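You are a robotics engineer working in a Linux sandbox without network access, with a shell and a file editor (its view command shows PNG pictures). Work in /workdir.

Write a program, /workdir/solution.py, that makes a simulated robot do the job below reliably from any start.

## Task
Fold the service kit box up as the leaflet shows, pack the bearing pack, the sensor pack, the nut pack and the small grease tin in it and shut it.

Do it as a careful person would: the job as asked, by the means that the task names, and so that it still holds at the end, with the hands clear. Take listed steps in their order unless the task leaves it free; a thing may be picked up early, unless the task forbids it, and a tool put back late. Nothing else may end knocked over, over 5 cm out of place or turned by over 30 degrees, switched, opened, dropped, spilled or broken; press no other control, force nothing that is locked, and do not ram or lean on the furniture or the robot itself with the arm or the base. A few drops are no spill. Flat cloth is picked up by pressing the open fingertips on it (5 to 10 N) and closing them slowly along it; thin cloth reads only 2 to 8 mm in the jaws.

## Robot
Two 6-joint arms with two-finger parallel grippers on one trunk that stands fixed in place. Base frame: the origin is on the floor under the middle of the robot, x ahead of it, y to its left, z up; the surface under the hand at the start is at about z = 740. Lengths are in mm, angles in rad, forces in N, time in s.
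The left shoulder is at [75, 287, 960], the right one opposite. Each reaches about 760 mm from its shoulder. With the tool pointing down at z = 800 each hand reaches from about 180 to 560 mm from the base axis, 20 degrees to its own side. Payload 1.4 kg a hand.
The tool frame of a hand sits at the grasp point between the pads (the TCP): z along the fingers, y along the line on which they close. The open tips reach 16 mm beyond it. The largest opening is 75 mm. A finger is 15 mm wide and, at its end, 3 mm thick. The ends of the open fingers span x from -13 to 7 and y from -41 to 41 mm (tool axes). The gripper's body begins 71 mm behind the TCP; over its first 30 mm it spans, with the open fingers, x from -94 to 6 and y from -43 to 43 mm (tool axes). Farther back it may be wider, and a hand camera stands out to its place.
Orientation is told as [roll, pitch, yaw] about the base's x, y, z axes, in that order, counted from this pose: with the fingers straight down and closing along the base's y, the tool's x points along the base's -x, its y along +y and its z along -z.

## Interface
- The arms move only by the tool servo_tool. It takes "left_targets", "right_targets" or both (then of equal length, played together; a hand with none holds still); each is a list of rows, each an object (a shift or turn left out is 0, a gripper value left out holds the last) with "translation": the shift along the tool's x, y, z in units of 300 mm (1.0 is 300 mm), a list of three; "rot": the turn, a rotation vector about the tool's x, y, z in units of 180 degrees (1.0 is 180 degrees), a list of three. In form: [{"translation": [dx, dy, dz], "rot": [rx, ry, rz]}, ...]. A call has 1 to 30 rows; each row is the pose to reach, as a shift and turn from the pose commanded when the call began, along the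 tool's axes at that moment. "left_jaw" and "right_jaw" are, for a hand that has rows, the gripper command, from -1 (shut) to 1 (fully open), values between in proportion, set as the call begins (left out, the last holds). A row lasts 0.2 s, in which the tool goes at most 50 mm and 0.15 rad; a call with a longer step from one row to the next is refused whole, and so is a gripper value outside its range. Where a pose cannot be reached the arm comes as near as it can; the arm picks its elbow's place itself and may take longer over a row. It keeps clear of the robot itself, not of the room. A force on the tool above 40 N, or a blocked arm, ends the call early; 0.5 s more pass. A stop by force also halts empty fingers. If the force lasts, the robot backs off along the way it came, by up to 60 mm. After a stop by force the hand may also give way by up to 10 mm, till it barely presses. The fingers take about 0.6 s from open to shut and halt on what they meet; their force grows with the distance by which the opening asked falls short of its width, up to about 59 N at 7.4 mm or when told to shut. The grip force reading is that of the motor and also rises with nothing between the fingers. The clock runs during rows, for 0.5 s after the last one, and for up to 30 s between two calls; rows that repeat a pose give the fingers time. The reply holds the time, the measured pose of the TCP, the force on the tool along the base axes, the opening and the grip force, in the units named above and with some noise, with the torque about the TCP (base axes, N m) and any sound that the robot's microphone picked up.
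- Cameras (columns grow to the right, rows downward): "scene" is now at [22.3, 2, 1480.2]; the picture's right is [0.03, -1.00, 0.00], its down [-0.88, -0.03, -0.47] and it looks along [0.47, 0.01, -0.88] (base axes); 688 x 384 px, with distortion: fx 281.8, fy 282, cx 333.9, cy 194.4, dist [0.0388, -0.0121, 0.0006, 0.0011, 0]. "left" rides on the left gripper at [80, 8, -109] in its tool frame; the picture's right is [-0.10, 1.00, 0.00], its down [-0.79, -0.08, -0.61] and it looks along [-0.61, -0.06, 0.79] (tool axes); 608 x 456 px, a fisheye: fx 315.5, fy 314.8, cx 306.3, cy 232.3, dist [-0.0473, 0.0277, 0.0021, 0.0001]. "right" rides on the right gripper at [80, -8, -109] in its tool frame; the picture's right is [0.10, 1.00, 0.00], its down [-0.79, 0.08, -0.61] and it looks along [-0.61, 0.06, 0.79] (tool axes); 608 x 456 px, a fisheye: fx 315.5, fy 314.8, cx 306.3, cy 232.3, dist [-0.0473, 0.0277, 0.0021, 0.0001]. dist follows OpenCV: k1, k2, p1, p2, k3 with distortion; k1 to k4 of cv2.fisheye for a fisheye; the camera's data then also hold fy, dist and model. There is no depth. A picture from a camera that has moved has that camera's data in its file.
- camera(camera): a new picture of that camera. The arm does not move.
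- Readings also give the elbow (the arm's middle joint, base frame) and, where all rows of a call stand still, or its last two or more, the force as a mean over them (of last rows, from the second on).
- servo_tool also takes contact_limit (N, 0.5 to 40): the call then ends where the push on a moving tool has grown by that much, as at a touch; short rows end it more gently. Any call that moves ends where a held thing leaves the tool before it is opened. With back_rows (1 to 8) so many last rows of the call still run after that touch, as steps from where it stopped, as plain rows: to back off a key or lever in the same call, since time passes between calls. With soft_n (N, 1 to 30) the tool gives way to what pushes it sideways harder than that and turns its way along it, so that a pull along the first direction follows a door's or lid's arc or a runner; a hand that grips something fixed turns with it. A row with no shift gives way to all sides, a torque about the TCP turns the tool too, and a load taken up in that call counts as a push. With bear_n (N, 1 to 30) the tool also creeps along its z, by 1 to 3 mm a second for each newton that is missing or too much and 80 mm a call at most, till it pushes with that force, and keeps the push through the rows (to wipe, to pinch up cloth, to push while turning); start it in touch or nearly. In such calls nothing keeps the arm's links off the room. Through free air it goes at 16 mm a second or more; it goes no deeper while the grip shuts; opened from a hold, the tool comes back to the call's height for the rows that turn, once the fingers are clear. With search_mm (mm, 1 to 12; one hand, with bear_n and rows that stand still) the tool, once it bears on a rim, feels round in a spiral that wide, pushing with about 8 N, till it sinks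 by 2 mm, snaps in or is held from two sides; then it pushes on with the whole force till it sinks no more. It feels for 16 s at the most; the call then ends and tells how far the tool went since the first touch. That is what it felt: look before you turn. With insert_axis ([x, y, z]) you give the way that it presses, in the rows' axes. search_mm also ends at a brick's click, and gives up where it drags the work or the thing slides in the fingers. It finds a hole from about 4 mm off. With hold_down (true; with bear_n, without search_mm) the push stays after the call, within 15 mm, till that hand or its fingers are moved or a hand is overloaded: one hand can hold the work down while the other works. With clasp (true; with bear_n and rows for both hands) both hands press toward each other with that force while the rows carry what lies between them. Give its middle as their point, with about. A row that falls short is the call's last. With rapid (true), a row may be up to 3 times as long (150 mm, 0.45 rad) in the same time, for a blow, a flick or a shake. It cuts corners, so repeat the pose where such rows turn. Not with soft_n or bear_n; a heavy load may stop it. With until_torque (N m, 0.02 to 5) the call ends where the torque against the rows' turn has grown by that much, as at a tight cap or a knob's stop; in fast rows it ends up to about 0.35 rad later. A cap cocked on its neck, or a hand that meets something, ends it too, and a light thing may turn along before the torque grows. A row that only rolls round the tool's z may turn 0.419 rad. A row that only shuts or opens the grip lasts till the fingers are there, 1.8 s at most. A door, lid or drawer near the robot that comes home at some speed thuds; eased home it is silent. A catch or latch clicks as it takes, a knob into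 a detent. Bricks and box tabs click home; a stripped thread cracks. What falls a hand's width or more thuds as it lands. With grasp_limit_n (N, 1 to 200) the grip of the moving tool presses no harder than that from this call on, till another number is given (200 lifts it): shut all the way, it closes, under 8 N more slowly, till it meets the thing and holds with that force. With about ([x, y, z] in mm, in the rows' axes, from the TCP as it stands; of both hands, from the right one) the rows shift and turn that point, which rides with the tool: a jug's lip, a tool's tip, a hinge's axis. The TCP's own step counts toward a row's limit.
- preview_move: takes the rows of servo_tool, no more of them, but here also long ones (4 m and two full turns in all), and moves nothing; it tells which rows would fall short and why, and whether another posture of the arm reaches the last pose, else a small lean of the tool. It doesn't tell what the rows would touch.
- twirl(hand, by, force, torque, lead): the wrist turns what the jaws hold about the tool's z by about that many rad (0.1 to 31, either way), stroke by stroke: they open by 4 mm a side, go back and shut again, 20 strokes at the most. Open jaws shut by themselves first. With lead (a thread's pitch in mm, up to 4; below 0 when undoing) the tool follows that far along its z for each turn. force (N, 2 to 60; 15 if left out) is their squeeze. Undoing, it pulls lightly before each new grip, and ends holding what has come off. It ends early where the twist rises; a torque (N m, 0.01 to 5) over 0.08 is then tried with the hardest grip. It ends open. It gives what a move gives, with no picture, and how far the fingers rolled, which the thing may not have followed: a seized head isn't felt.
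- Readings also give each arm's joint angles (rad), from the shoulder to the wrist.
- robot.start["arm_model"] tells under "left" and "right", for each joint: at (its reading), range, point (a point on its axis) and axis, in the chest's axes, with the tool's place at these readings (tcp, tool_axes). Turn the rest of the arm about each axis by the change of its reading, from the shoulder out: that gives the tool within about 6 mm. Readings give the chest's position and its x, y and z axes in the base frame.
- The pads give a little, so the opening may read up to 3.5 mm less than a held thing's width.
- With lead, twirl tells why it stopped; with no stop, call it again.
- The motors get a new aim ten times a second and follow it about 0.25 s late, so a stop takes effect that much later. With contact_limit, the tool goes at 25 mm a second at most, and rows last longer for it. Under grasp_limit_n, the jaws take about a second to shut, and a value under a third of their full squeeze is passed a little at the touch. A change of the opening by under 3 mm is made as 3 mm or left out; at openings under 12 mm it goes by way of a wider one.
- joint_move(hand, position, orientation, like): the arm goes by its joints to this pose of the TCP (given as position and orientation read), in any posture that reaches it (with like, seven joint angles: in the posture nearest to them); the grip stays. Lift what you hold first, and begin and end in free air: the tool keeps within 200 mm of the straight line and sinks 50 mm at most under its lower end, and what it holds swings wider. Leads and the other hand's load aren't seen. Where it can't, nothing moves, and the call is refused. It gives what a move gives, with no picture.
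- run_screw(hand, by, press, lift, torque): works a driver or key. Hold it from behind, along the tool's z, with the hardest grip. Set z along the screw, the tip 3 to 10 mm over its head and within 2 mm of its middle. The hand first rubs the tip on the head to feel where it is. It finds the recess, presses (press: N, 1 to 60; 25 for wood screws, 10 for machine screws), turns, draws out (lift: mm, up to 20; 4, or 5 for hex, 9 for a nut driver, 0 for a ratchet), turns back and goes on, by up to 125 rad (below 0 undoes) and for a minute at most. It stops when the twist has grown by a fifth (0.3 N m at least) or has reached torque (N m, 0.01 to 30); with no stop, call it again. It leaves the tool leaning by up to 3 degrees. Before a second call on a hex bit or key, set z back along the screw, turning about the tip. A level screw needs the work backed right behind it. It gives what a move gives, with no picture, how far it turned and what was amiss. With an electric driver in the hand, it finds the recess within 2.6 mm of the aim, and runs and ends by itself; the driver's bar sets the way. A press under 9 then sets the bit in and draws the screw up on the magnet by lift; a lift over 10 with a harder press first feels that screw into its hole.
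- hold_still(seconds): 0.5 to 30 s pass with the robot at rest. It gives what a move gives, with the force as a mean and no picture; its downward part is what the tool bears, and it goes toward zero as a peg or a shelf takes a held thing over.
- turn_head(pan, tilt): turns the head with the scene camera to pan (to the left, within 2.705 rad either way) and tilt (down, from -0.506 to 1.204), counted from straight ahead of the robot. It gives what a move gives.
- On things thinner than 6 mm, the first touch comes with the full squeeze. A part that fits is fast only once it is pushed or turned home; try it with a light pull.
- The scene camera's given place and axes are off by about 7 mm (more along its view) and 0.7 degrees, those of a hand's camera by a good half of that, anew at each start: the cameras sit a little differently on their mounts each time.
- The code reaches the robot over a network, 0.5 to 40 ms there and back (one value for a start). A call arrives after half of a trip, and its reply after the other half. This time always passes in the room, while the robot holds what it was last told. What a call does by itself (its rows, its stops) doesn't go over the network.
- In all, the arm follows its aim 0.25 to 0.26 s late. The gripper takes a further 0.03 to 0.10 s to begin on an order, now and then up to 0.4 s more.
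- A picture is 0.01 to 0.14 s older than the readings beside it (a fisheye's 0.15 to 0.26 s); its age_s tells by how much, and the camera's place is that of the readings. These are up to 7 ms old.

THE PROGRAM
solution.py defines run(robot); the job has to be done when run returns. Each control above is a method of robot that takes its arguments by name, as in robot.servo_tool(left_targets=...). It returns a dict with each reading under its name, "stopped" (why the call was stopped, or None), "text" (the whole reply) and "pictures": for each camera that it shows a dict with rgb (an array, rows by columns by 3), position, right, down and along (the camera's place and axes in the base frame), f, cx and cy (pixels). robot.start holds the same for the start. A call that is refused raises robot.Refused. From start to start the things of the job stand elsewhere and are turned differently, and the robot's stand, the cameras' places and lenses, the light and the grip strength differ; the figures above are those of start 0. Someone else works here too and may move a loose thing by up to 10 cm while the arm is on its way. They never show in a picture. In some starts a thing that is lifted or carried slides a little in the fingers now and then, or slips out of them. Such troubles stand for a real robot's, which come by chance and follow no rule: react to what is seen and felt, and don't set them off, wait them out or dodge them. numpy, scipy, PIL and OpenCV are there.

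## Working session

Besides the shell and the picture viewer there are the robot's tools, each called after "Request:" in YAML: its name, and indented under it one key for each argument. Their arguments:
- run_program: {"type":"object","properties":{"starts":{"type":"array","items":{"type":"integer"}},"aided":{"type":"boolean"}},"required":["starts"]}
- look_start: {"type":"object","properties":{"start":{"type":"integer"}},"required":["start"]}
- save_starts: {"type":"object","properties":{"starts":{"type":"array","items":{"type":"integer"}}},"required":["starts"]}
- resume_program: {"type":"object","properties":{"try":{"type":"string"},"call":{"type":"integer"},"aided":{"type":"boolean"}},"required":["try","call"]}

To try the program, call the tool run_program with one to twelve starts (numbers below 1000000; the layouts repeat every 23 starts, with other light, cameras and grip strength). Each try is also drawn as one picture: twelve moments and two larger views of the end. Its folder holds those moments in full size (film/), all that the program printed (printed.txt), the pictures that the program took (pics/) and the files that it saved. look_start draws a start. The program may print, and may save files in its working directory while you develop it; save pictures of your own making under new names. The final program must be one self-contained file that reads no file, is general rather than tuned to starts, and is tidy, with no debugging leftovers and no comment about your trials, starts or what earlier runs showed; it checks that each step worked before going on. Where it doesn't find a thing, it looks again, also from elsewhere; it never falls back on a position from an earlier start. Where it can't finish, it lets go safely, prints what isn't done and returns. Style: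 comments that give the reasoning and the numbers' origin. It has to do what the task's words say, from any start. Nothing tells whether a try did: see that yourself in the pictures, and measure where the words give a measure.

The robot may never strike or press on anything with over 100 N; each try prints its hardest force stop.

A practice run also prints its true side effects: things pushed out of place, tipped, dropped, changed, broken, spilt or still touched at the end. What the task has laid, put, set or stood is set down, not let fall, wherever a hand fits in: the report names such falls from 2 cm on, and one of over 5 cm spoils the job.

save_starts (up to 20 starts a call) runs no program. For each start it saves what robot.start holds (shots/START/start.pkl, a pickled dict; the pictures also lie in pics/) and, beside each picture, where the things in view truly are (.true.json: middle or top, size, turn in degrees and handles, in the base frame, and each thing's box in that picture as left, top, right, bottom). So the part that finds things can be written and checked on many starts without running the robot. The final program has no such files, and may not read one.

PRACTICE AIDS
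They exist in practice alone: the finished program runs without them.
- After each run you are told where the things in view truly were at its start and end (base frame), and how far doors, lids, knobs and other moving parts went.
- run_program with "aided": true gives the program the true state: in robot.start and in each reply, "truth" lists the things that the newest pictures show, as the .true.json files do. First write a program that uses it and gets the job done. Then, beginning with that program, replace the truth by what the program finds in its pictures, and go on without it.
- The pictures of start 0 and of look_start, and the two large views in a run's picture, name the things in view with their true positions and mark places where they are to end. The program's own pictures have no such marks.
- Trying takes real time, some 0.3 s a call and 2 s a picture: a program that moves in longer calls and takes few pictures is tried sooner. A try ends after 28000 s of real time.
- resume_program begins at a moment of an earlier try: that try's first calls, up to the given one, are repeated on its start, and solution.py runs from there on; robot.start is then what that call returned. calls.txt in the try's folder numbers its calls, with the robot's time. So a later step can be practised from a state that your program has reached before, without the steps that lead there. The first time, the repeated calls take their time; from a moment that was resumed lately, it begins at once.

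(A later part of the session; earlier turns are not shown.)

```bash
cd /workdir && echo 'STOP_AT = None' > dev/exp.py && wc -l src/*.py && cat src/g_job.py
```

```text
   281 src/a_geom.py
   116 src/b_box.py
   175 src/c_arms.py
   258 src/d_space.py
   116 src/e1_picture.py
   216 src/e2_belief.py
    97 src/e3_things.py
   206 src/e4_eyes.py
   114 src/f2_carry.py
   493 src/f_fold.py
   376 src/g_job.py
  2448 total


# ---------------------------------------------------------------- the job

# Where the box may be put for a work: y and yaw (degrees), the best first. Worked out from the arms' reach and
# joint limits, so that one place serves as many works in a row as can be.
FAR_SIDE = [(70, 26), (120, 25), (60, 35), (160, 20), (0, 20), (160, 35)]
FRONT = [(55, -12), (45, -22), (20, -10), (20, -22), (65, -24), (0, 0), (60, -34), (-20, -10)]
FAR_WING = [(30, 20), (0, 28), (60, 28), (0, 10), (30, 38)]
NEAR_WING = [(20, -10), (0, 0), (0, -20), (40, 10)]
BACK = [(30, 10), (90, 15), (110, 5)]
LID = [(30, 10), (30, 20), (0, 0), (80, 0), (30, -15)]
PACKING = [(-40, -10), (0, 0), (-80, -10), (80, 10), (140, 10)]
ELSEWHERE = [(y, yaw) for yaw in (0, 15, -15, 32, -32) for y in (0, 70, -50, 140)]
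ENOUGH = 5                         # the merit from which a work is done where the box lies


class Job:
    def __init__(self, robot):
        self.robot, self.eyes = robot, Eyes(robot)
        self.arms = self.eyes.arms
        self.space = Space(self.arms, self.eyes)
        self.surveyed, self.locked, self.attempts = False, False, Counter()

    def count(self, what, most):
        self.attempts[what] += 1
        if self.attempts[what] > most:
            raise Defeat(f"the {what} has not worked")

    def clear_view(self):
        for hand in HANDS:
            self.space.park(hand)

    def find_blank(self):
        self.clear_view()
        for pan, tilt in ((0.12, 1.1), (0.4, 1.0), (-0.3, 1.0), (0.1, 0.8)):
            self.arms.take(self.robot.turn_head(pan=pan, tilt=tilt))
            if self.eyes.survey():
                break
        else:
            raise Defeat("the flat box is not to be seen")
        # Two views from each hand teach the filter most of that arm's errors.
        for hand in HANDS:
            for wanted in ((0.4, 0, -1), (-0.3, 0.5 * SIGN[hand], -1)):
                if self.space.view(hand, self.eyes.box.base[:3, 3], wanted):
                    self.eyes.glance(hand)
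            self.space.park(hand)
        self.eyes.map_table(self.eyes.glance("scene"))
        self.surveyed = True

    def find_item(self, item):
        """Look for an item with the head, and then with the hands: where it was, and all over the table."""
        eyes, last, item.pose = self.eyes, item.pose, None
        self.clear_view()
        if eyes.find_items(eyes.glance("scene"), [item]):
            return
        spots = [last[:3, 3]] if last is not None else []
        spots += [eyes.box.base[:3, 3]] * self.locked + [(x, y, TABLE) for y in (-120, -330, 100, 330) for x in (380, 600)]
        for spot in spots:
            hand = "right" if spot[1] < 50 else "left"
            if self.space.view(hand, np.array(spot), (0.3, 0, -1)) and eyes.find_items(eyes.glance(hand), [item]):
                return
        raise Defeat(f"the {item.name} is not to be found")

    def inspect(self, *cameras):
        """Look at the box till its place and the angles of the creases last worked on are clear."""
        eyes = self.eyes
        for camera in cameras:
            eyes.glance(camera)
        if eyes.doubts or eyes.lost:
            eyes.glance("scene")
        for turn_number in range(4):
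            if eyes.lost:
                self.clear_view()
                eyes.glance("scene")
            if not eyes.doubts and not eyes.lost:
                return
            C = eyes.box.crease(next(iter(eyes.doubts), "front"))
            hand = OTHER[cameras[-1]] if turn_number % 2 else cameras[-1]
            way = C[:3, 1] * np.sign(C[:3, 1] @ (C[:3, 3] - shoulder(hand))) * (1, 1, 0)
            if self.space.view(hand, C[:3, 3], (way if turn_number < 2 else -0.3 * way) - UP):
                eyes.glance(hand)
        eyes.doubts.clear()

    def assign(self, work, box, at_least=-np.inf):
        """How a work is best done: merit, hand, its arguments, and those of the other hand's hold; None if it cannot be."""
        space, plan = self.space, partial(work.plan, box)
        # A work that has failed is tried in another of the good ways.
        spread = 12 * (self.attempts[str(work)] > 0 and not isinstance(work, Drag))
        options = dict.fromkeys(HANDS, [(cost + space.chance.uniform(0, spread), arguments) for cost, arguments in work.options(self.eyes, box)])
        choices = {hand: space.choose(hand, options[hand], plan, None, at_least) for hand in HANDS}
        for _ in range(8):
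            hand = max(HANDS, key=lambda hand: choices[hand][2] if choices[hand] else -np.inf)
            if choices[hand] is None:
                break
            steps, arguments, merit = choices[hand]
            if work.spots is None:
                return merit, hand, arguments, None
            holds, meanwhile = work.holds(self.eyes, box, steps, OTHER[hand])
            hold = space.choose(OTHER[hand], holds, partial(work.hold_plan, box), space.swept(hand, meanwhile))
            if hold is not None:
                return merit, hand, arguments, hold[1]
            options[hand] = [option for option in options[hand] if option[1] is not arguments]
            choices[hand] = space.choose(hand, options[hand], plan, None, at_least)
        return None

    def carry_out(self, work, merit, hand, arguments, hold):
        space, eyes, other = self.space, self.eyes, OTHER[hand]
        print(f"== {work}: {hand} {merit:.0f}", [(a if isinstance(a, str) else round(a)) if np.isscalar(a) else a[:, 2].round(1).tolist() for a in arguments], hold and hold[0], f"call {self.robot.n}")  # DEV
        self.count(str(work), 24 if isinstance(work, Drag) else 12)
        before, begun = eyes.box, False
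        try:
            if hold is None:
                space.make_room(hand, work.plan(before, *arguments))
            else:
                space.make_room(other, work.hold_plan(before, *hold))
                space.perform(other, space.approach(other, work.hold_plan, hold))
            steps, begun = space.approach(hand, work.plan, arguments), True
            if not work.act(space, hand, steps):
                raise Trouble("the hand was stopped")
        except Trouble as trouble:
            print(f"{work}: {trouble}")
            space.withdraw(hand)
        if hold is not None:
            space.withdraw(other, 80)          # from the floor to well above the walls
        if begun:
            eyes.expect(work.outcome(before), steps[-1].box.base if isinstance(work, Drag) else None)
        self.locked = self.locked or work.locked
        self.inspect(*((hand,) if hold is None else (other, hand)))
        for item in eyes.items.values():
            if item.packed:
                item.pose = eyes.box.base @ inverse(before.base) @ item.pose

    def place_for(self, good_places, judge, merit=-np.inf):
        """A place for the box at which `judge` finds a way of more than this merit; None if there is none."""
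        eyes, best, tried, patience = self.eyes, None, set(), time.process_time() + 300
        # The arms are cramped nearer than x = 405: the box goes there only to keep off the leaflet.
        for places, nearest in product((good_places, ELSEWHERE), (405, 370, 335)):
            for y, yaw in places:
                x = next(x for x in range(nearest, 600, 5) if on_map(eyes.from_edge, [(x, y)])[0] > 100 or x > 590)
                if merit < 2 * ENOUGH and (x, y, yaw) not in tried and time.process_time() < patience:
                    tried.add((x, y, yaw))
                    goal = on_table(x, y, np.radians(yaw))
                    gaps = [on_map(eyes.to_leaflet, np.argwhere(footprint(box)) * CELL + MAP_CORNER).min() for box in way_to(eyes.box, goal)]
                    with eyes.without(*eyes.items.values()):
                        choice = min(gaps) >= min(gaps[0] - 4, 5) and judge(eyes.box.but(base=goal), merit)
                    if choice:
                        merit, best = choice[0], goal
        return best

    def move_box(self, goal):
        eyes = self.eyes
        taken = np.any([footprint(box) for box in way_to(eyes.box, goal)], 0)
        if not self.locked:
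            # The flat front's corners, 203 mm from the floor's middle, will swing about all the places in FRONT.
            taken |= np.hypot(MAP[..., 0] - goal[0, 3], np.minimum(MAP[..., 1] - FRONT[0][0], 0)) < 203
        room = distance_to(taken) - 20
        for item in eyes.items.values():
            if item.pose is None:
                self.find_item(item)
        for item in sorted(eyes.items.values(), key=lambda item: item.pose[1, 3]):
            while not item.packed and on_map(room, apply(item.pose, item.rim(0))).min() < -8:
                self.put_aside(item, room)
        for _ in range(4):
            drag = Drag(goal)
            choice = self.assign(drag, eyes.box)
            if choice is None:
                raise Defeat("the box cannot be moved to where the arms reach it")
            self.carry_out(drag, *choice)
            shift, angle = separation(goal, eyes.box.base)
            if shift < 12 and angle < 0.08:
                return

    def advance(self, works):
        """Do the one of these works that suits best as the box lies, or else move the box for the first."""
        choices = [(self.assign(work, self.eyes.box), work) for work in works]
        choice, work = max(choices, key=lambda entry: entry[0][0] if entry[0] else -np.inf)
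        if (choice is None or choice[0] < ENOUGH) and max(self.eyes.box.angles[side] for side in SIDES) > 55:
            place = self.place_for(works[0].places, partial(self.assign, works[0]), choice[0] + ENOUGH if choice else -np.inf)
            if place is not None:
                self.count(f"placing for the {works[0]}", 4)
                return self.move_box(place)
        if choice is None:
            raise Defeat(f"the arms have no way to do the {works[0]}")
        self.carry_out(work, *choice)

    def folds_left(self):
        """The works that may come next, by the leaflet's steps and the angles that the creases have kept."""
        angle = self.eyes.box.angles

        def upright(name, least, places):
            # At 17 degrees an edge is well enough off the table for a finger to push it; 12 may do.
            if angle[name] < (17 if self.attempts[str(Pinch(name))] < 2 else 12):
                return [Pinch(name, places)]
            return [] if angle[name] >= least else [Sweep(name, places)]

        def ear(name, places):
            return [Twist(name, places)] * int(angle[name] < 70)

        def wing(name, places):
            # A wing that leans out by 12 degrees lands on its side wall; most come to within 5.
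            return upright(name, 85 if self.attempts[str(Sweep(name))] < 3 else 81, places)

        if not self.locked:
            # The ears of a side that leans out by 15 degrees stand so high that the inner wall jams on them.
            sides = [work for end in "+-" if max(angle["front ear" + end], angle["back ear" + end]) < 30
                     for work in upright("side" + end, 77, FAR_SIDE)]
            # The inner wall's edge is got off the table before the front ears stand in the gripper's way.
            edge = [Pinch("top", FAR_SIDE)] * int(angle["front"] + angle["top"] + angle["inner"] < 15)
            ears = ear("back ear+", FAR_SIDE) + (edge or ear("front ear-", FAR_SIDE) + ear("front ear+", FRONT)) + ear("back ear-", FRONT)
            return sides or ears or [Roll("inner wall", FRONT) if angle["front"] > 27 else Sweep("front", FRONT)]
        if angle["flap"] > 55:
            return []
        if angle["back"] > 13:
            return [Bend("flap", LID)]
        # The wings and the flap can only be got off the table while the lid still lies on it.
        edges = wing("wing-", NEAR_WING) + upright("flap", 13, LID) + wing("wing+", FAR_WING)
        return edges or ear("back ear+", FAR_SIDE) + ear("back ear-", FRONT) or [Lift("back", BACK)]

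    def choose_carry(self, item, pose, goals, box, merit=-np.inf):
        """The best way to move an item from a pose to one of the goals: merit, hand, grasp and goal; None if none has this merit."""
        space, best = self.space, None
        with self.eyes.without(item):
            picks = [(space.ease(hand, pick_plan(box, pose, *grasp)), cost, hand, grasp) for hand in HANDS for cost, grasp in grasps(item)]
            tried = Counter()
            for ease, cost, hand, grasp in sorted((pick for pick in picks if pick[0] is not None), key=lambda pick: pick[1] - pick[0]):
                # Grasps of the same lean and width lead to the same poses at the goals: two of each kind are enough.
                kind = hand, round(grasp[0].pose[2, 0], 2), grasp[1]
                tried[kind] += 1
                if ease - cost > merit and tried[kind] <= 2:
                    put = space.choose(hand, [(extra + cost, (goal,)) for extra, goal in goals], partial(put_plan, box, pose, *grasp), None, merit)
                    if put is not None:
                        merit = min(put[2], ease - cost)
                        best = merit, hand, grasp, put[1][0]
        return best

    def sight(self, item, hand, steps):
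        """Go to where these steps begin and look at an item from there; True if it still lies about where it did."""
        before = item.pose
        self.space.make_room(hand, steps)
        self.space.travel(hand, steps[0].key.pose, 75)
        self.follow(item, hand)
        item.pose = item.turned_like(before)
        shift, angle = separation(before, item.pose)
        return shift < 25 and angle < 0.35 and np.allclose(self.arms.key[hand].pose, steps[0].key.pose, atol=5)

    def follow(self, item, hand):
        if not self.eyes.find_items(self.eyes.glance(hand), [item], 150):
            self.find_item(item)

    def carry(self, item, goals):
        """Try to take an item to the best of these places; False if none is within reach as it lies."""
        space, eyes, arms = self.space, self.eyes, self.arms
        choice = self.choose_carry(item, item.pose, goals, eyes.box)
        if choice is None:
            return False
        self.count(f"carrying of the {item.name}", 10)
        _, hand, grasp, goal = choice
        print(f"== carry {item.name}: {hand} z {grasp[0].pose[:3, 2].round(2)} {item.pose[:2, 3]} -> {goal[:3, 3]} call {self.robot.n}")  # DEV
        planned_for = eyes.box.base
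        try:
            if not self.sight(item, hand, pick_plan(eyes.box, item.pose, *grasp) + put_plan(eyes.box, item.pose, *grasp, goal)):
                return True
            arms.carrying = space.perform(hand, pick_plan(eyes.box, item.pose, *grasp))
            eyes.note("grasp", hand)  # DEV
            if not arms.carrying or abs(arms.opening(hand) - grasp[1]) > 7 or not space.perform(hand, put_plan(eyes.box, item.pose, *grasp, goal)[:-LOWERING]):
                raise Trouble("it is not held")
            if goal[2, 3] > TABLE:
                eyes.glance(hand)
                goal = eyes.box.base @ inverse(planned_for) @ goal
            if not space.perform(hand, put_plan(eyes.box, item.pose, *grasp, goal)[-LOWERING:]):
                raise Trouble("it is not set down")
            item.pose = goal
        except Trouble as trouble:
            print(f"{item.name}: {trouble}")
            space.withdraw(hand, 90)
        arms.carrying = False
        self.follow(item, hand)
        return True

    def rake(self, item):
        """Draw an item nearer that lies too far away to be grasped."""
        space, eyes = self.space, self.eyes
        self.count(f"fetching of the {item.name}", 14)
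        options = {hand: rakes(item, eyes, hand) for hand in HANDS}
        plan = partial(rake_plan, eyes.box, item.pose)
        with eyes.without(item):
            choices = [(space.choose(hand, options[hand], plan), hand) for hand in HANDS]
        choice, hand = max(choices, key=lambda entry: entry[0][2] if entry[0] else -np.inf)
        if choice is None:
            raise Defeat(f"the {item.name} is out of reach")
        print(f"== rake {item.name}: {hand} {choice[2]:.0f} {choice[1][0].T[[0, 2]].round(2).tolist()} {item.pose[:2, 3]} by {choice[1][1]} over {choice[1][3]} call {self.robot.n}")  # DEV
        if self.sight(item, hand, choice[0]):
            space.perform(hand, rake_plan(eyes.box, item.pose, *choice[1]))
            self.follow(item, hand)

    def put_aside(self, item, room):
        if not self.carry(item, spare_places(item, self.eyes, room)):
            self.rake(item)

    def pack(self, item):
        eyes, pose = self.eyes, item.pose
        if pose is None:
            return self.find_item(item)
        goals = slots(item, eyes)
        if self.carry(item, goals):
            return

        def judge(box, merit):
            return self.choose_carry(item, pose, [(cost, box.base @ inverse(eyes.box.base) @ goal) for cost, goal in goals], box, merit)

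        # A grasp that reaches beyond 560 mm is too slanted for the box, and the item is brought nearer. Else the box is.
        near = min(np.linalg.norm((pose[:3, 3] - shoulder(hand))[:2]) for hand in HANDS) < 560
        place = self.place_for(PACKING, judge) if near and self.attempts[f"placing for the {item.name}"] < 2 else None
        if place is None:
            return self.put_aside(item, distance_to(footprint(eyes.box)) - 40)
        self.count(f"placing for the {item.name}", 2)
        self.move_box(place)

    def is_shut(self):
        angle = self.eyes.box.angles
        # Only its flap, jammed inside the front wall, keeps the lid down: without that it springs back by 60 degrees.
        return angle["back"] > 80 and angle["back"] + angle["lid"] > 174

    def next_step(self):
        """Do the next thing that the scene calls for; False when there is none left."""
        loose = [self.eyes.items[name] for name in SLOTS if not self.eyes.items[name].packed]
        if not self.surveyed:
            self.find_blank()
        elif self.eyes.lost:
            self.count("finding of the box", 6)
            self.inspect(HANDS[self.attempts["finding of the box"] % 2])
        elif self.is_shut() and not loose:
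            self.clear_view()
            return False
        elif self.folds_left():
            self.advance(self.folds_left())
        elif loose:
            self.pack(loose[0])
        else:
            self.advance([Shut("lid", LID)])
        return True

    def let_go(self):
        for hand in HANDS:
            with suppress(Trouble):
                self.space.withdraw(hand)
        self.arms.carrying = False

    def undone(self):
        tasks = ["folding the box"] * (not self.locked or bool(self.folds_left()))
        tasks += [f"packing the {name}" for name, item in self.eyes.items.items() if not item.packed]
        return tasks + ["shutting the lid"] * (not self.is_shut())

    def run(self):
        while True:
            try:
                if not self.next_step():
                    return
            except Trouble as trouble:
                # Trouble between two works, on an arm's way: both hands back off before the next try.
                print(trouble)
                self.count("moving of the arms", 15)
                self.let_go()


def run(robot):
    job = Job(robot)
    try:
        job.run()
        print("The box is folded, packed and shut.")
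    except Defeat as defeat:
        job.let_go()
        with suppress(Trouble):
            job.clear_view()
        print(f"Stopped, as {defeat}. Not done: {', '.join(job.undone()) or 'parking the arms'}.")
```

```bash
cd /workdir && cat src/f_fold.py
```

```text
# ---------------------------------------------------------------- the ways to fold

TORQUE = 1.25                      # N mm that a mm of crease resists with while it is being folded
SET = 0.58                         # the share of a fold that stays once it has been held for some seconds

# The creases' angles once the inner wall's tabs have clicked into the floor.
LOCKED = {"front": (90, 0), "top": (79, 0), "inner": (101, 0), **{name + end: (90, 0) for name in ("side", "front ear") for end in "+-"}}

# Where a hand may hold the blank down: panel, cost (the nearer to the floor the better), place in the flat blank.
FLOOR_SPOTS = [("floor", 0, (x, y)) for y in (-35, 35) for x in (0, -50, 50)]
HOLDING_SPOTS = FLOOR_SPOTS + [(name, cost, (x, y)) for name, cost, y in (("front", 2, -102), ("back", 2, 102), ("inner", 6, -158), ("lid", 6, 170))
                               for x in (0, -50, 50)]
LID_SPOTS = [("lid", cost, (x, y)) for cost, y in ((0, 190), (3, 160)) for x in (0, -40, 40)]


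def crease_length(name):
    panel = PANELS[name]
    p = apply(inverse(panel.crease), np.column_stack([panel.outline, np.zeros(len(panel.outline))]))
    return np.ptp(p[p[:, 0] < 0.5, 1])


def across(elevation, sign, lean=0):
    """In a crease's frame: fingers that point at the crease from this elevation and close across it."""
    return axes((-cos(elevation), 0, -sin(elevation)), (0, sign, 0)) @ ry(np.radians(lean))


def against(key, way, box, names, opening=0):
    """Shift a key along `way` to where its fingers just touch these panels, coming from that way."""
    balls = place_balls(key.pose, hand_balls("left", opening)[:2 * len(FINGER)])
    shift = 60.0
    for _ in range(12):
        gap = box.gaps(balls + np.append(way * shift, 0))[among(names)].min()
        shift -= gap
        if gap < 0.3 or shift < -10:
            break
    return key.shifted(way * shift)


def flank_slope(R, outward):
    """By how many degrees the flank of the shut fingers that faces against `outward` looks upward."""
    near, far = (turn(frame(R=R), [(x, y, z) for x in (6, back) for y in (-thick, thick)]) for z, thick, back in ((16, 3, -6), (0, 5.3, -18)))
    run = (far @ outward).min() - (near @ outward).min()
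    return np.degrees(np.arctan2(run, 16 * -R[2, 2]))


def polar(radius, angle):
    """A vector in a crease's frame."""
    return np.array([radius * cos(angle), 0, radius * sin(angle)])


def stages(start, end, step):
    return np.linspace(start, end, int(abs(end - start) / step) + 2)


def push(box, name, along, R, effort=1.0, finger=0.0):
    """Fingers that push a panel round a level crease: by its edge while it is low, later on its face."""
    C, family = box.crease(name, along), [name] if name.startswith("side") else with_children(name)
    ahead = [other for other in family if other in (name, "inner") or box.angles[other] < 50]
    corners = apply(inverse(C), np.vstack([box.corners(other) for other in ahead])) * (1, 0, 1)
    edge = turn(C, corners[np.linalg.norm(corners, axis=1).argmax()])
    span, out = np.linalg.norm(edge), unit(edge)
    normal, level = np.cross(C[:3, 1], out), np.cross(C[:3, 1], UP)
    rise = np.degrees(np.arctan2(out[2], out @ level)) % 360
    face = np.clip((rise - 60) / 30, 0, 1)
    radius = span - face * np.clip(0.3 * span, 17, 45)
    tip = C[:3, 3] + radius * out + (1 - face) * 17 * R[:, 2]
    # A fingertip that drags on the table would wedge: it keeps 7 mm above it, if the edge is high enough.
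    tip[2] = max(tip[2], TABLE + np.clip(C[2, 3] + edge[2] - TABLE - 9, 3.5, 7))
    key = against(key_at(np.eye(4), tip, R, (0, finger, TIP)), level if rise < 90 else normal, box, family, 2 * abs(finger))
    # Friction lifts the edge only while the fingers also push toward the crease.
    slant = np.clip(rise + flank_slope(R, level) + 15, 28, 90)
    lift = TORQUE * crease_length(name) / radius
    # Panels with a second crease would buckle there under the full push.
    inward = {"front": 3, "back": 1.5}.get(name, 6)
    force = -effort * lift * normal - (1 - face) * max(lift * cos(slant) / sin(slant), inward * cos(rise)) * out
    return Step(key.pushing(force), 2 * abs(finger), box, with_children(name) + ["table"], speed=25 if span < 120 else 45,
                steer=-normal if effort else None)


def push_plan(box, name, top, along, R, finger=0.0):
    start = box.angles[name]
    steps = [push(box.but({name: angle}), name, along, R, float(angle > start), finger) for angle in stages(start, top, 15)]
    beside = Step(steps[0].key.shifted(17 * box.crease(name)[:3, 0]), steps[0].opening, box, ["table"], exact=True)
    touch = Step(steps[0].key.pushing((0, 0, 0)), steps[0].opening, box, steps[0].touching, speed=25)
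    return [drawn_out(beside, 50), beside, touch] + steps


class Work:
    """An operation on the box.

    Its options are pairs of a cost and the arguments of one way to plan it. `places` are where the box may be
    put for it, the best first: y and yaw (degrees) at which the arms' reach and joint limits allow it.
    """
    spots, locked = HOLDING_SPOTS, False

    def __init__(self, name, places=()):
        self.name, self.places = name, places

    def __str__(self):
        return f"{type(self).__name__.lower()} of the {self.name}"

    def holds(self, eyes, box, steps, hand):
        """The options of the hand that holds the box down meanwhile, and the steps that it has to leave room for."""
        boxes = [step.box for step in steps[::max(len(steps) // 3, 1)] + steps[-1:]]
        return [(cost + extra, (spot, R, boxes)) for name, extra, spot in self.spots
                if all(later.lies_flat(name) for later in boxes) and on_map(eyes.from_edge, apply(box.base, [(*spot, 0)]))[0] > 20
                for cost, R in leanings(np.eye(4), (0.5, SIGN[hand], 0), 30)], steps[::2] + steps[-1:]

    def hold_plan(self, box, spot, R, boxes):
        """Shut fingertips pressing on a panel that lies on the table."""
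        key = key_at(box.base, (*spot, CARD + 1), box.base[:3, :3].T @ R, force=(0, 0, -20))
        flat = [name for name in PANELS if boxes[0].lies_flat(name)] + ["table"]
        return ([Step(key.shifted(-65 * R[:, 2]), 0, box)] + [Step(key.shifted(z * UP), 0, box, flat) for z in (6, 2, -2)] +
                [Step(key.pushing((0, 0, -10)), 0, box, flat, weighs=True)] + [Step(key, 0, later, flat) for later in boxes])

    def act(self, space, hand, steps):
        return space.perform(hand, steps)


class Pinch(Work):
    """Lift a panel that lies flat: one fingertip presses beside its crease, the other pinches its edge."""
    spots = None

    def length(self):
        return PANELS[self.name].length + (PANELS["inner"].length if self.name == "top" else 0)

    def options(self, eyes, box):
        reach, options = crease_length(self.name) / 2 - 30, []
        for along in (0, -reach, reach):
            crease, edge, beyond = on_map(eyes.from_edge, apply(box.crease(self.name, along), [(x, 0, 0) for x in (-5, self.length(), self.length() + 12)]))
            # The outer fingertip must not catch on the table's edge: it stands on the table, or the card overhangs.
            risk = 3 * max(8 - max(beyond, -edge), 0)
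            options += [(abs(along) / 30 + risk + abs(lean) + (38 - top) * 1.5, (along, sign, lean, top)) for sign in (1, -1)
                        for lean in (0, -15, 15, -30, 30) for top in (38, 33, 28, 23) if crease > 10]
        return options

    def plan(self, box, along, sign, lean, top):
        name = self.name
        C, start = box.crease(name, along), box.angles[name] + (box.angles["inner"] if name == "top" else 0)
        corner = -6 * np.sign(lean)
        lead = max(start, 0) + 4.5           # by this the panel is ahead of the line between the fingertips
        span = self.length() * cos(lead)
        weight = 26 if start < 8 else 20
        touching = ["table", PANELS[name].parent] + with_children(name)

        def step(z, tilt, opening, press=0, inward=0.0, **manner):
            inward *= np.clip((35 - tilt) / 20, 0, 1) * (1 if start < 8 else 0.6)
            key = key_at(C, (-5, 0, z), across(90 + tilt, sign, lean), (corner, -sign * opening / 2, TIP), (-inward * press, 0, -press))
            return Step(key, opening, box.but({name: tilt + lead}), touching, **manner)

        wide = span + 14
        steps = [step(40, -4.5, wide), step(17, -4.5, wide, exact=True), step(7, -4.5, wide), step(0, -4.5, wide, 1, speed=12),
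                 step(0, -4.5, wide, 14, speed=12, weighs=True), step(0, -4.5, wide, weight, speed=12),
                 step(0, -4.5, wide, weight, 0.31, speed=12), step(0, -4.5, span + 2, weight, 0.31, grip=11)]
        steps += [step(0, tilt, span + 1, weight, 0.31, grip=11, spin=5) for tilt in np.linspace(-4.5, top, 4)[1:]]
        steps[-1].hold = 8
        steps += [Step(steps[-1].key.pushing((0, 0, -press)), 75, steps[-1].box, touching) for press in (10, 0)]
        return steps + [drawn_out(steps[-1], 50, box)]

    def outcome(self, box):
        return {"inner" if self.name == "top" else self.name: (15, 10)}


class Sweep(Work):
    """Push a panel whose edge is off the table so far past its place that it stays there when it springs back."""
    TOPS = {"side": 150, "front": 90, "wing": 152}

    def __init__(self, name, places=()):
        super().__init__(name, places)
        # Held beyond the floor, the box would fold at the crease opposite the wall.
        kind = name.rstrip("+-")
        self.top, self.spots = self.TOPS[kind], {"side": HOLDING_SPOTS, "front": FLOOR_SPOTS, "wing": LID_SPOTS}[kind]

    def options(self, eyes, box):
        reach = crease_length(self.name) / 2 - 25
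        outward = box.crease(self.name)[:3, 0]
        return [(cost + abs(along) / 30 + max(-flank_slope(R, outward), 0), (along, R))
                for along in (0, -reach, reach) for cost, R in leanings(np.eye(4), -outward, 15)]

    def plan(self, box, along, R):
        steps = push_plan(box, self.name, self.top, along, R)
        steps[-1].hold = 10
        # The way back ends where the panel no longer follows.
        steps += [Step(step.key.pushing((0, 0, 0)), 0, step.box, step.touching) for step in steps[-2:2:-1]
                  if step.box.angles[self.name] > SET * self.top - 15]
        return steps + [drawn_out(steps[-1], 55)]

    def outcome(self, box):
        if self.name == "front":
            return {"front": (42, 15), "inner": (30, 15)}
        # The hand that holds the lid down reaches over the back ears, and may have brushed them.
        ears = {ear: (box.angles[ear], 12) for ear in ("back ear+", "back ear-") if self.spots is LID_SPOTS}
        return {self.name: (SET * self.top, 25), **ears}


class Twist(Work):
    """Fingers that reach down along an ear's upright crease, hold the ear by its faces and turn it in."""

    def options(self, eyes, box):
        return [(abs(lean) / 2 + 2 * (150 - top) + i, (top, sign, lean, upright))
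                for sign in (1, -1) for lean in (0, -12, 12, -24, 24) for top in (150, 142, 134) for i, upright in enumerate((89, 80))]

    def plan(self, box, top, sign, lean, upright):
        name, side = self.name, PANELS[self.name].parent
        start, held = box.angles[name], box.but({side: upright})
        down, radius = -np.sign(box.crease(name)[2, 1]), PANELS[name].length - (9 if sign > 0 else 16)

        def step(shape, angle, opening, **manner):
            R = held.crease(name, fold=angle)[:3, :3] @ axes((0, down, 0), (sign, 0, 0)) @ ry(np.radians(lean))
            key = key_at(np.eye(4), apply(shape.crease(name, fold=angle), (radius, down * 4, 0)), R)
            return Step(key, opening, shape.but({name: angle}), [name], **manner)

        wide = 30 + abs(upright - box.angles[side]) / 2
        steps = [step(box, start, wide), step(held, start, wide)] + [step(held, angle, 3, grip=40) for angle in stages(start, top, 25)]
        steps[-1].hold = 12
        rest = min(SET * top, 90)
        steps += [step(held, rest, 3, grip=40), step(box, rest, 3, grip=40), step(box, rest, 24)]
        return [drawn_out(steps[0], 45)] + steps + [drawn_out(steps[-1], 45)]

    def outcome(self, box):
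        return {self.name: (84, 25)}


class Roll(Work):
    """Open fingers astride the front wall: the leading one rolls the inner wall over, the other backs the front."""

    def options(self, eyes, box):
        return [(abs(along - 40) / 2, (along, sign)) for along in (40, 30, 50, 58) for sign in (1, -1)]

    def plan(self, box, along, sign):
        start, top, inner = (box.angles[name] for name in ("front", "top", "inner"))
        C, family = box.crease("front", sign * along), with_children("front")
        touching, wide = family + ["front ear+", "front ear-"], 52

        def on_wall(front, top, over):
            """The spot on the inner wall that the leading fingertip keeps to."""
            return (polar(PANELS["front"].length, front) + polar(PANELS["top"].length, front + top) + polar(34, front + over) +
                    polar(CARD / 2, front + over - 90))

        def step(front, top, over, force, tilt=36, opening=wide):
            key = key_at(C, on_wall(front, top, over), across(90 - tilt, sign), (0, -sign * opening / 2, TIP), force)
            return Step(key, opening, box.but({"front": front, "top": top, "inner": over - top}), touching, speed=25)

        steps = []
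        for angle in np.linspace(start, 90, 3):
            steps.append(step(angle, top, top + inner, polar(2.2 * (angle - start) / (90 - start + 1), angle + 90)))
            steps[-1].key = against(steps[-1].key, C[:3, 0], steps[-1].box, family, wide).pushing(steps[-1].key.force)
        steps = [Step(steps[0].key.shifted(turn(C, shift)), wide, box) for shift in ((30, 0, 40), (10, 0, 0))] + steps
        steps += [step(90, 12, over, polar(3.5, 180 + over)) for over in np.linspace(top + inner, 90, 4)[1:]]
        backing = np.array([CARD / 2, 0, 22])
        for top, over, press, squeeze in ((12, 100, 12, 0), (15, 120, 16, 4), (25, 140, 14, 7), (45, 160, 12, 8), (60, 180, 12, 9)):
            line = on_wall(90, top, over) - backing
            tilt = np.clip(np.degrees(np.arctan2(line[2], -line[0])) - (over - 100) / 10, -5, 36)
            steps.append(step(90, top, over, (0, 0, -press), tilt, np.linalg.norm(line)))
            steps[-1].opening -= squeeze
        done = steps[-1].box.but({"top": 90, "inner": 90, "side+": 90, "side-": 90})

        def seat(lean, height, press, opening=10, grip=8):
            key = key_at(C, (-3.4, 0, height), across(90, sign, lean), (-6, 0, TIP))
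            return Step(Key(key.pose, (0, 0, -press), (-85, 0, -71)), opening, done, touching + ["body", "side+", "side-"], speed=20, grip=grip)

        steps += [seat(0, 19, 0), seat(12, 9, 5), seat(24, 9, 10), seat(26, 9, 20), seat(20, 9, 0), seat(20, 9, 0, 26, None)]
        return steps + [seat(0, 75, 0, 26, None)]

    def act(self, space, hand, steps):
        arms, clicks = space.arms, space.arms.clicks
        space.perform(hand, steps[:8])
        for step in steps[8:13]:
            space.perform(hand, [step])
            space.eyes.note("roll", hand)  # DEV
            if arms.lag(hand)[2] < -20:
                raise Trouble("the inner wall has jammed")
        if not 6 < arms.opening(hand) < 17:
            raise Trouble("the two walls are not between the fingers")
        if space.perform(hand, steps[13:-3]):
            for press in (25, 29, 33, 37, 41):
                if arms.clicks >= clicks + 2 or arms.opening(hand) < 5 or not arms.move(rest=4, **{hand: steps[-4].key.pushing((0, 0, -press))}):
                    break
                space.eyes.note(f"seat {press}", hand)  # DEV
        self.locked = arms.clicks > clicks
        return space.perform(hand, steps[-3:])

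    def outcome(self, box):
        if not self.locked:
            return {"front": (55, 20), "top": (30, 10), "inner": (70, 25)}
        return LOCKED


class Lift(Work):
    """Fingers that hold a wing by its faces raise the back wall with the lid. Pushed from below, the lid's hinge might fold instead."""
    # The pull tips the tray unless it is held down well away from its front.
    spots = [("floor", cost, (x, y)) for cost, y in ((0, 25), (4, -10)) for x in (0, -45)]

    def options(self, eyes, box):
        return [(70 - top + (slip - 15) / 4 + inward / 3, (top, slip, inward)) for top, slip, inward in product((70, 60, 50), (15, 35), (0, 18))]

    def plan(self, box, top, slip, inward):
        start, wing = box.angles["back"], "wing+"          # the far wing leaves the other hand more room

        def step(angle, opening, pull=0, **manner):
            share = (angle - start) / (top - start)
            shape = box.but({"back": angle, wing: box.angles[wing] + share * inward})
            # The card may swivel between the pads; 51 degrees is as far as the camera lets the fingers lean over the lid.
            R = across(0, 1, slip * (1 - share) - 51)
            key = key_at(shape.crease(wing, -12, shape.angles[wing]), (30, 0, 0), R, (-3, 0, TIP - 10))
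            # Drawn away from its hinge as well, the lid stays in line with the wall.
            return Step(key.pushing(turn(shape.crease("lid"), (pull / 3, 0, pull))), opening, shape, [wing], **manner)

        steps = [step(start, 30, exact=True), step(start, 3, grip=30)] + [step(angle, 3, 4, grip=30, spin=15) for angle in stages(start, top, 15)[1:]]
        steps[-1].exact, steps[-1].hold = True, 12
        steps += [step(angle, 3, grip=30, spin=15) for angle in stages(top, SET * top, 15)[1:]] + [step(SET * top, 26)]
        return [drawn_out(steps[0], 50)] + steps + [drawn_out(steps[-1], 55)]

    def outcome(self, box):
        return {"back": (28, 15), "lid": (box.angles["lid"], 12)}


class Bend(Work):
    """Fingers that hold the flap by its faces and turn it; the lid leans back as far as the wrist needs."""

    def options(self, eyes, box):
        return [((118 - top) * 2 + (50 - low) / 4 + abs(lean) / 3 + abs(along - 30) / 10, (top, low, along * sign, sign, lean))
                for top in (118, 110) for low in (45, 30, 15, 2) for along in (30, 0, 50) for sign in (1, -1) for lean in (0, -15, 15, -30)]

    def plan(self, box, top, low, along, sign, lean):
        back, start = box.angles["back"], box.angles["flap"]

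        def step(share, angle, opening, **manner):
            shape = box.but({"back": back + share * min(low - back, 0), "flap": angle})
            key = key_at(shape.crease("flap", along, angle), (14, 0, 0), across(0, sign, lean))
            return Step(key, opening, shape, ["flap", "lid"], **manner)

        steps = [step(0, start, 30)] + [step(share, start + share * (top - start), 3, grip=45) for share in np.linspace(0, 1, 6)]
        steps[-1].hold = 12
        steps += [step(0.6, SET * top, 3, grip=45), step(0.6, SET * top, 26)]
        return [drawn_out(steps[0], 50)] + steps + [drawn_out(steps[-1], 50)]

    def outcome(self, box):
        return {"back": (box.angles["back"] - 7, 6), "flap": (67, 15)}


def way_to(box, goal, share=1.0):
    """The box on its way to a place. It turns with its long lid on the robot's side, away from the leaflet."""
    start, end = (np.array([*T[:2, 3], (np.arctan2(T[1, 0], T[0, 0]) + np.pi / 2) % (2 * np.pi) - np.pi / 2]) for T in (box.base, goal))
    count = int(share * np.linalg.norm((end - start) * (1, 1, 200)) / 40) + 2
    return [box.but(base=on_table(*place)) for place in np.linspace(start, start + share * (end - start), count)]


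class Drag(Work):
    """Fingers that take a standing wall by its faces and slide the box to a place, or a part of the way."""
    spots = None

    def __init__(self, goal):
        super().__init__("box")
        self.goal = goal

    def options(self, eyes, box):
        return [(60 * (1 - share) + abs(lean) / 3 + abs(along) / 15, (name, along, sign, lean, share))
                for name in SIDES if box.angles[name] > 55 for along in (0, -40, 40) for sign in (1, -1)
                for lean in (0, -15, 15, -30, 30) for share in (1, 0.6, 0.3)]

    def plan(self, box, name, along, sign, lean, share):
        # Leant inward a little, a loose wall keeps the floor on the table.
        angle = box.angles[name]
        held = np.clip(90, angle, angle + 5)

        def step(shape, angle, opening, lift=0, **manner):
            key = key_at(shape.crease(name, along, angle), (PANELS[name].length - 22, 0, 0), across(0, sign, lean))
            return Step(key.shifted(lift * UP), opening, shape, [name], **manner)

        way = way_to(box, self.goal, share)
        steps = [step(box, angle, 34), step(box, angle, 3, grip=25)] + [step(shape, held, 3, 2, grip=25, spin=20) for shape in way]
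        steps += [step(way[-1], angle, 3, grip=25, spin=20, exact=True), step(way[-1], angle, 26)]
        return [drawn_out(steps[0], 50)] + steps + [drawn_out(steps[-1], 50)]

    def outcome(self, box):
        return {}


class Shut(Work):
    """Open fingers: the leading one pushes the lid over, and the other comes to stand behind the back wall."""
    LATE = 8                       # so many of its last steps come after the other hand has left the front wall
    tucked = False

    def options(self, eyes, box):
        return [(abs(lean) / 3, (sign, lean)) for sign in (1, -1) for lean in (0, -12, 12, -24, 24)]

    def plan(self, box, sign, lean):
        upright, half, corner = box.but({"back": 90}), 35, -6 * np.sign(lean)
        # The rear fingertip comes to stay 2 mm behind the wall and 18 mm under the hinge.
        C, behind = box.crease("back"), apply(upright.crease("lid"), (-18, 0, -CARD / 2 - 2))

        def tilted(tilt):
            return C[:3, :3] @ across(90 - tilt, sign, lean)

        def step(angle, tilt=None, press=0.0):
            shape = upright.but({"lid": angle, "flap": box.angles["flap"] if angle < 66 else 100})
            lid = shape.crease("lid", fold=angle)
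            point, radius = (corner, -sign * half, TIP), 55
            if tilt is None:
                rear = apply(inverse(lid), behind)
                radius = rear[0] + np.sqrt(4 * half ** 2 - (rear[2] + CARD / 2) ** 2)
                tilt = 90 - angle + np.degrees(np.arcsin((rear[2] + CARD / 2) / (2 * half)))
            key = key_at(np.eye(4), apply(lid, (radius, 0, -CARD / 2)), tilted(tilt), point, press * lid[:3, 2])
            return Step(key, 2 * half, shape, ["lid", "back"], speed=35, exact=not press)

        def astride(back):
            share = (back - box.angles["back"]) / (91 - box.angles["back"])
            shape = box.but({"back": back, "lid": box.angles["lid"] + 9 * share})
            lid = shape.crease("lid", fold=shape.angles["lid"])
            key = key_at(np.eye(4), apply(lid, (14, 0, -CARD / 2)), tilted(54), (corner, -sign * 14, TIP), 4.5 * share * unit(lid[:3, 2] - C[:3, 0]))
            return Step(key, 28, shape, ["back", "lid"], speed=25)

        if box.angles["lid"] < 45:
            steps = push_plan(box, "back", 90, 0, tilted(32), -sign * half)
            steps += [push(upright.but({"lid": max(box.angles["lid"], 15)}), "lid", 0, tilted(32), 1.0, -sign * half), step(30, 32), step(45, 36)]
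        else:
            # A lid that has sprung open again keeps most of its fold, and would shut too early under such a push. So
            # the fingers push astride its hinge; they must not slide there, or their friction lifts the box.
            steps = [astride(back) for back in stages(box.angles["back"], 90, 12)]
            beside = Step(steps[0].key.shifted(17 * C[:3, 0]), 28, box, exact=True)
            steps = [drawn_out(beside, 50), beside] + steps
            for opening, force in ((28, 5), (50, 5), (70, 3)):
                key = key_at(np.eye(4), behind + 3 * UP, tilted(54), (corner, sign * opening / 2, TIP), -force * C[:3, 0])
                steps.append(Step(key, opening, upright, ["back", "lid"], speed=25))
        steps += [step(58), step(69), step(73), step(77), step(83), step(90), step(90, press=8), step(90)]
        return steps + [drawn_out(steps[-1], 100)]

    def holds(self, eyes, box, steps, hand):
        steps = steps[:-self.LATE][-3:]
        return [(abs(lean) / 2 + abs(along) / 10 + abs(elevation - 42), (along, sign, lean, elevation, [step.box for step in steps[1:]]))
                for along in (0, -30, 30) for sign in (1, -1) for lean in (0, -15, 15) for elevation in (42, 35)], steps

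    def hold_plan(self, box, along, sign, lean, elevation, boxes):
        """Slightly open fingers astride the front wall's upper edge: one presses on its top, one backs its face."""
        C, touching, half = box.crease("front", along), with_children("front"), 5
        key = key_at(C, (2 - 2 * half * sin(elevation), 0, 53), across(elevation, sign, lean), (-6 * np.sign(lean), -sign * half, TIP))
        beside, above = (Step(key.shifted(turn(C, shift)), 2 * half, box, touching, speed=25) for shift in ((10, 0, 4), (0, 0, 3)))
        return [drawn_out(beside, 45), beside, above] + [Step(key.pushing((0, 0, -12)), 2 * half, later, touching, speed=25) for later in boxes]

    def tuck_plan(self, box, along, sign, lean):
        """Shut fingertips on the flap's face draw the lid down, and bend the flap in before it meets the front wall."""
        back, start = box.angles["back"], box.angles["flap"]
        high = 180 - back - box.angles["lid"]

        def step(slope, angle, dip, radius=30):
            shape = box.but({"back": 89, "lid": 91 - slope, "flap": angle}) if angle > start else box
            F = shape.crease("flap", along, angle)
            R = box.crease("front")[:3, :3] @ across(dip, sign, lean)
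            key = against(key_at(np.eye(4), apply(F, (radius, 0, 0)), R), -F[:3, 2], shape, ["flap"])
            return Step(key, 0, shape, ["flap", "lid"] + with_children("front"), speed=20, exact=True)

        steps = [step(high, start, 42), step(high, 85, 38), step(high, 104, 34), step(21, 104, 34), step(17, 104, 34), step(13, 102, 34, 27)]
        away = Step(steps[-1].key.shifted(turn(box.base, (0, -22, 6))), 0, steps[-1].box, ["flap"])
        return [drawn_out(steps[0], 50), drawn_out(steps[0], 10)] + steps + [away, drawn_out(away, 50)]

    def act(self, space, hand, steps):
        arms, eyes, other = space.arms, space.eyes, OTHER[hand]
        early, late = steps[:-self.LATE], steps[-self.LATE:]
        if not space.perform(hand, early):
            return False
        space.withdraw(other)
        eyes.expect({"back": (90, 2), "lid": (59, 4), "flap": (eyes.box.angles["flap"], 4)})
        space.confirm(other, steps[0].box.base)
        options = [(abs(lean) / 2 + abs(along) / 10, (along, sign, lean)) for along in (0, -20, 20) for sign in (1, -1) for lean in (0, -15, 15)]
        choice = space.choose(other, options, partial(self.tuck_plan, eyes.box), space.swept(hand, early[-1:] + late[:3]))
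        if choice is None:
            raise Trouble("the flap cannot be reached")
        tuck = space.approach(other, self.tuck_plan, choice[1])
        space.perform(other, tuck[:5])
        for lid, finger in zip(late[:3], tuck[5:8]):
            arms.move(20, **{hand: lid.key, other: finger.key})
            arms.settle(hand)
            arms.settle(other)
            eyes.note("in", other)  # DEV
        space.perform(hand, late[3:4])
        space.perform(other, tuck[-2:])
        eyes.expect({"back": (88, 2), "lid": (85, 4), "flap": (90, 20)})
        eyes.glance(other)
        space.withdraw(other, 40)
        space.confirm(other, steps[0].box.base)
        # Outside the wall the flap would have sprung back to under 70 degrees.
        self.tucked = eyes.box.angles["flap"] > 73
        if not self.tucked:
            raise Trouble("the flap has missed the box")
        return space.perform(hand, late[4:])

    def outcome(self, box):
        if not self.tucked:
            return {"back": (54, 15), "lid": (50, 20), "flap": (68, 10)}
        return {"back": (88, 3), "lid": (92, 12), "flap": (88, 3)}
```

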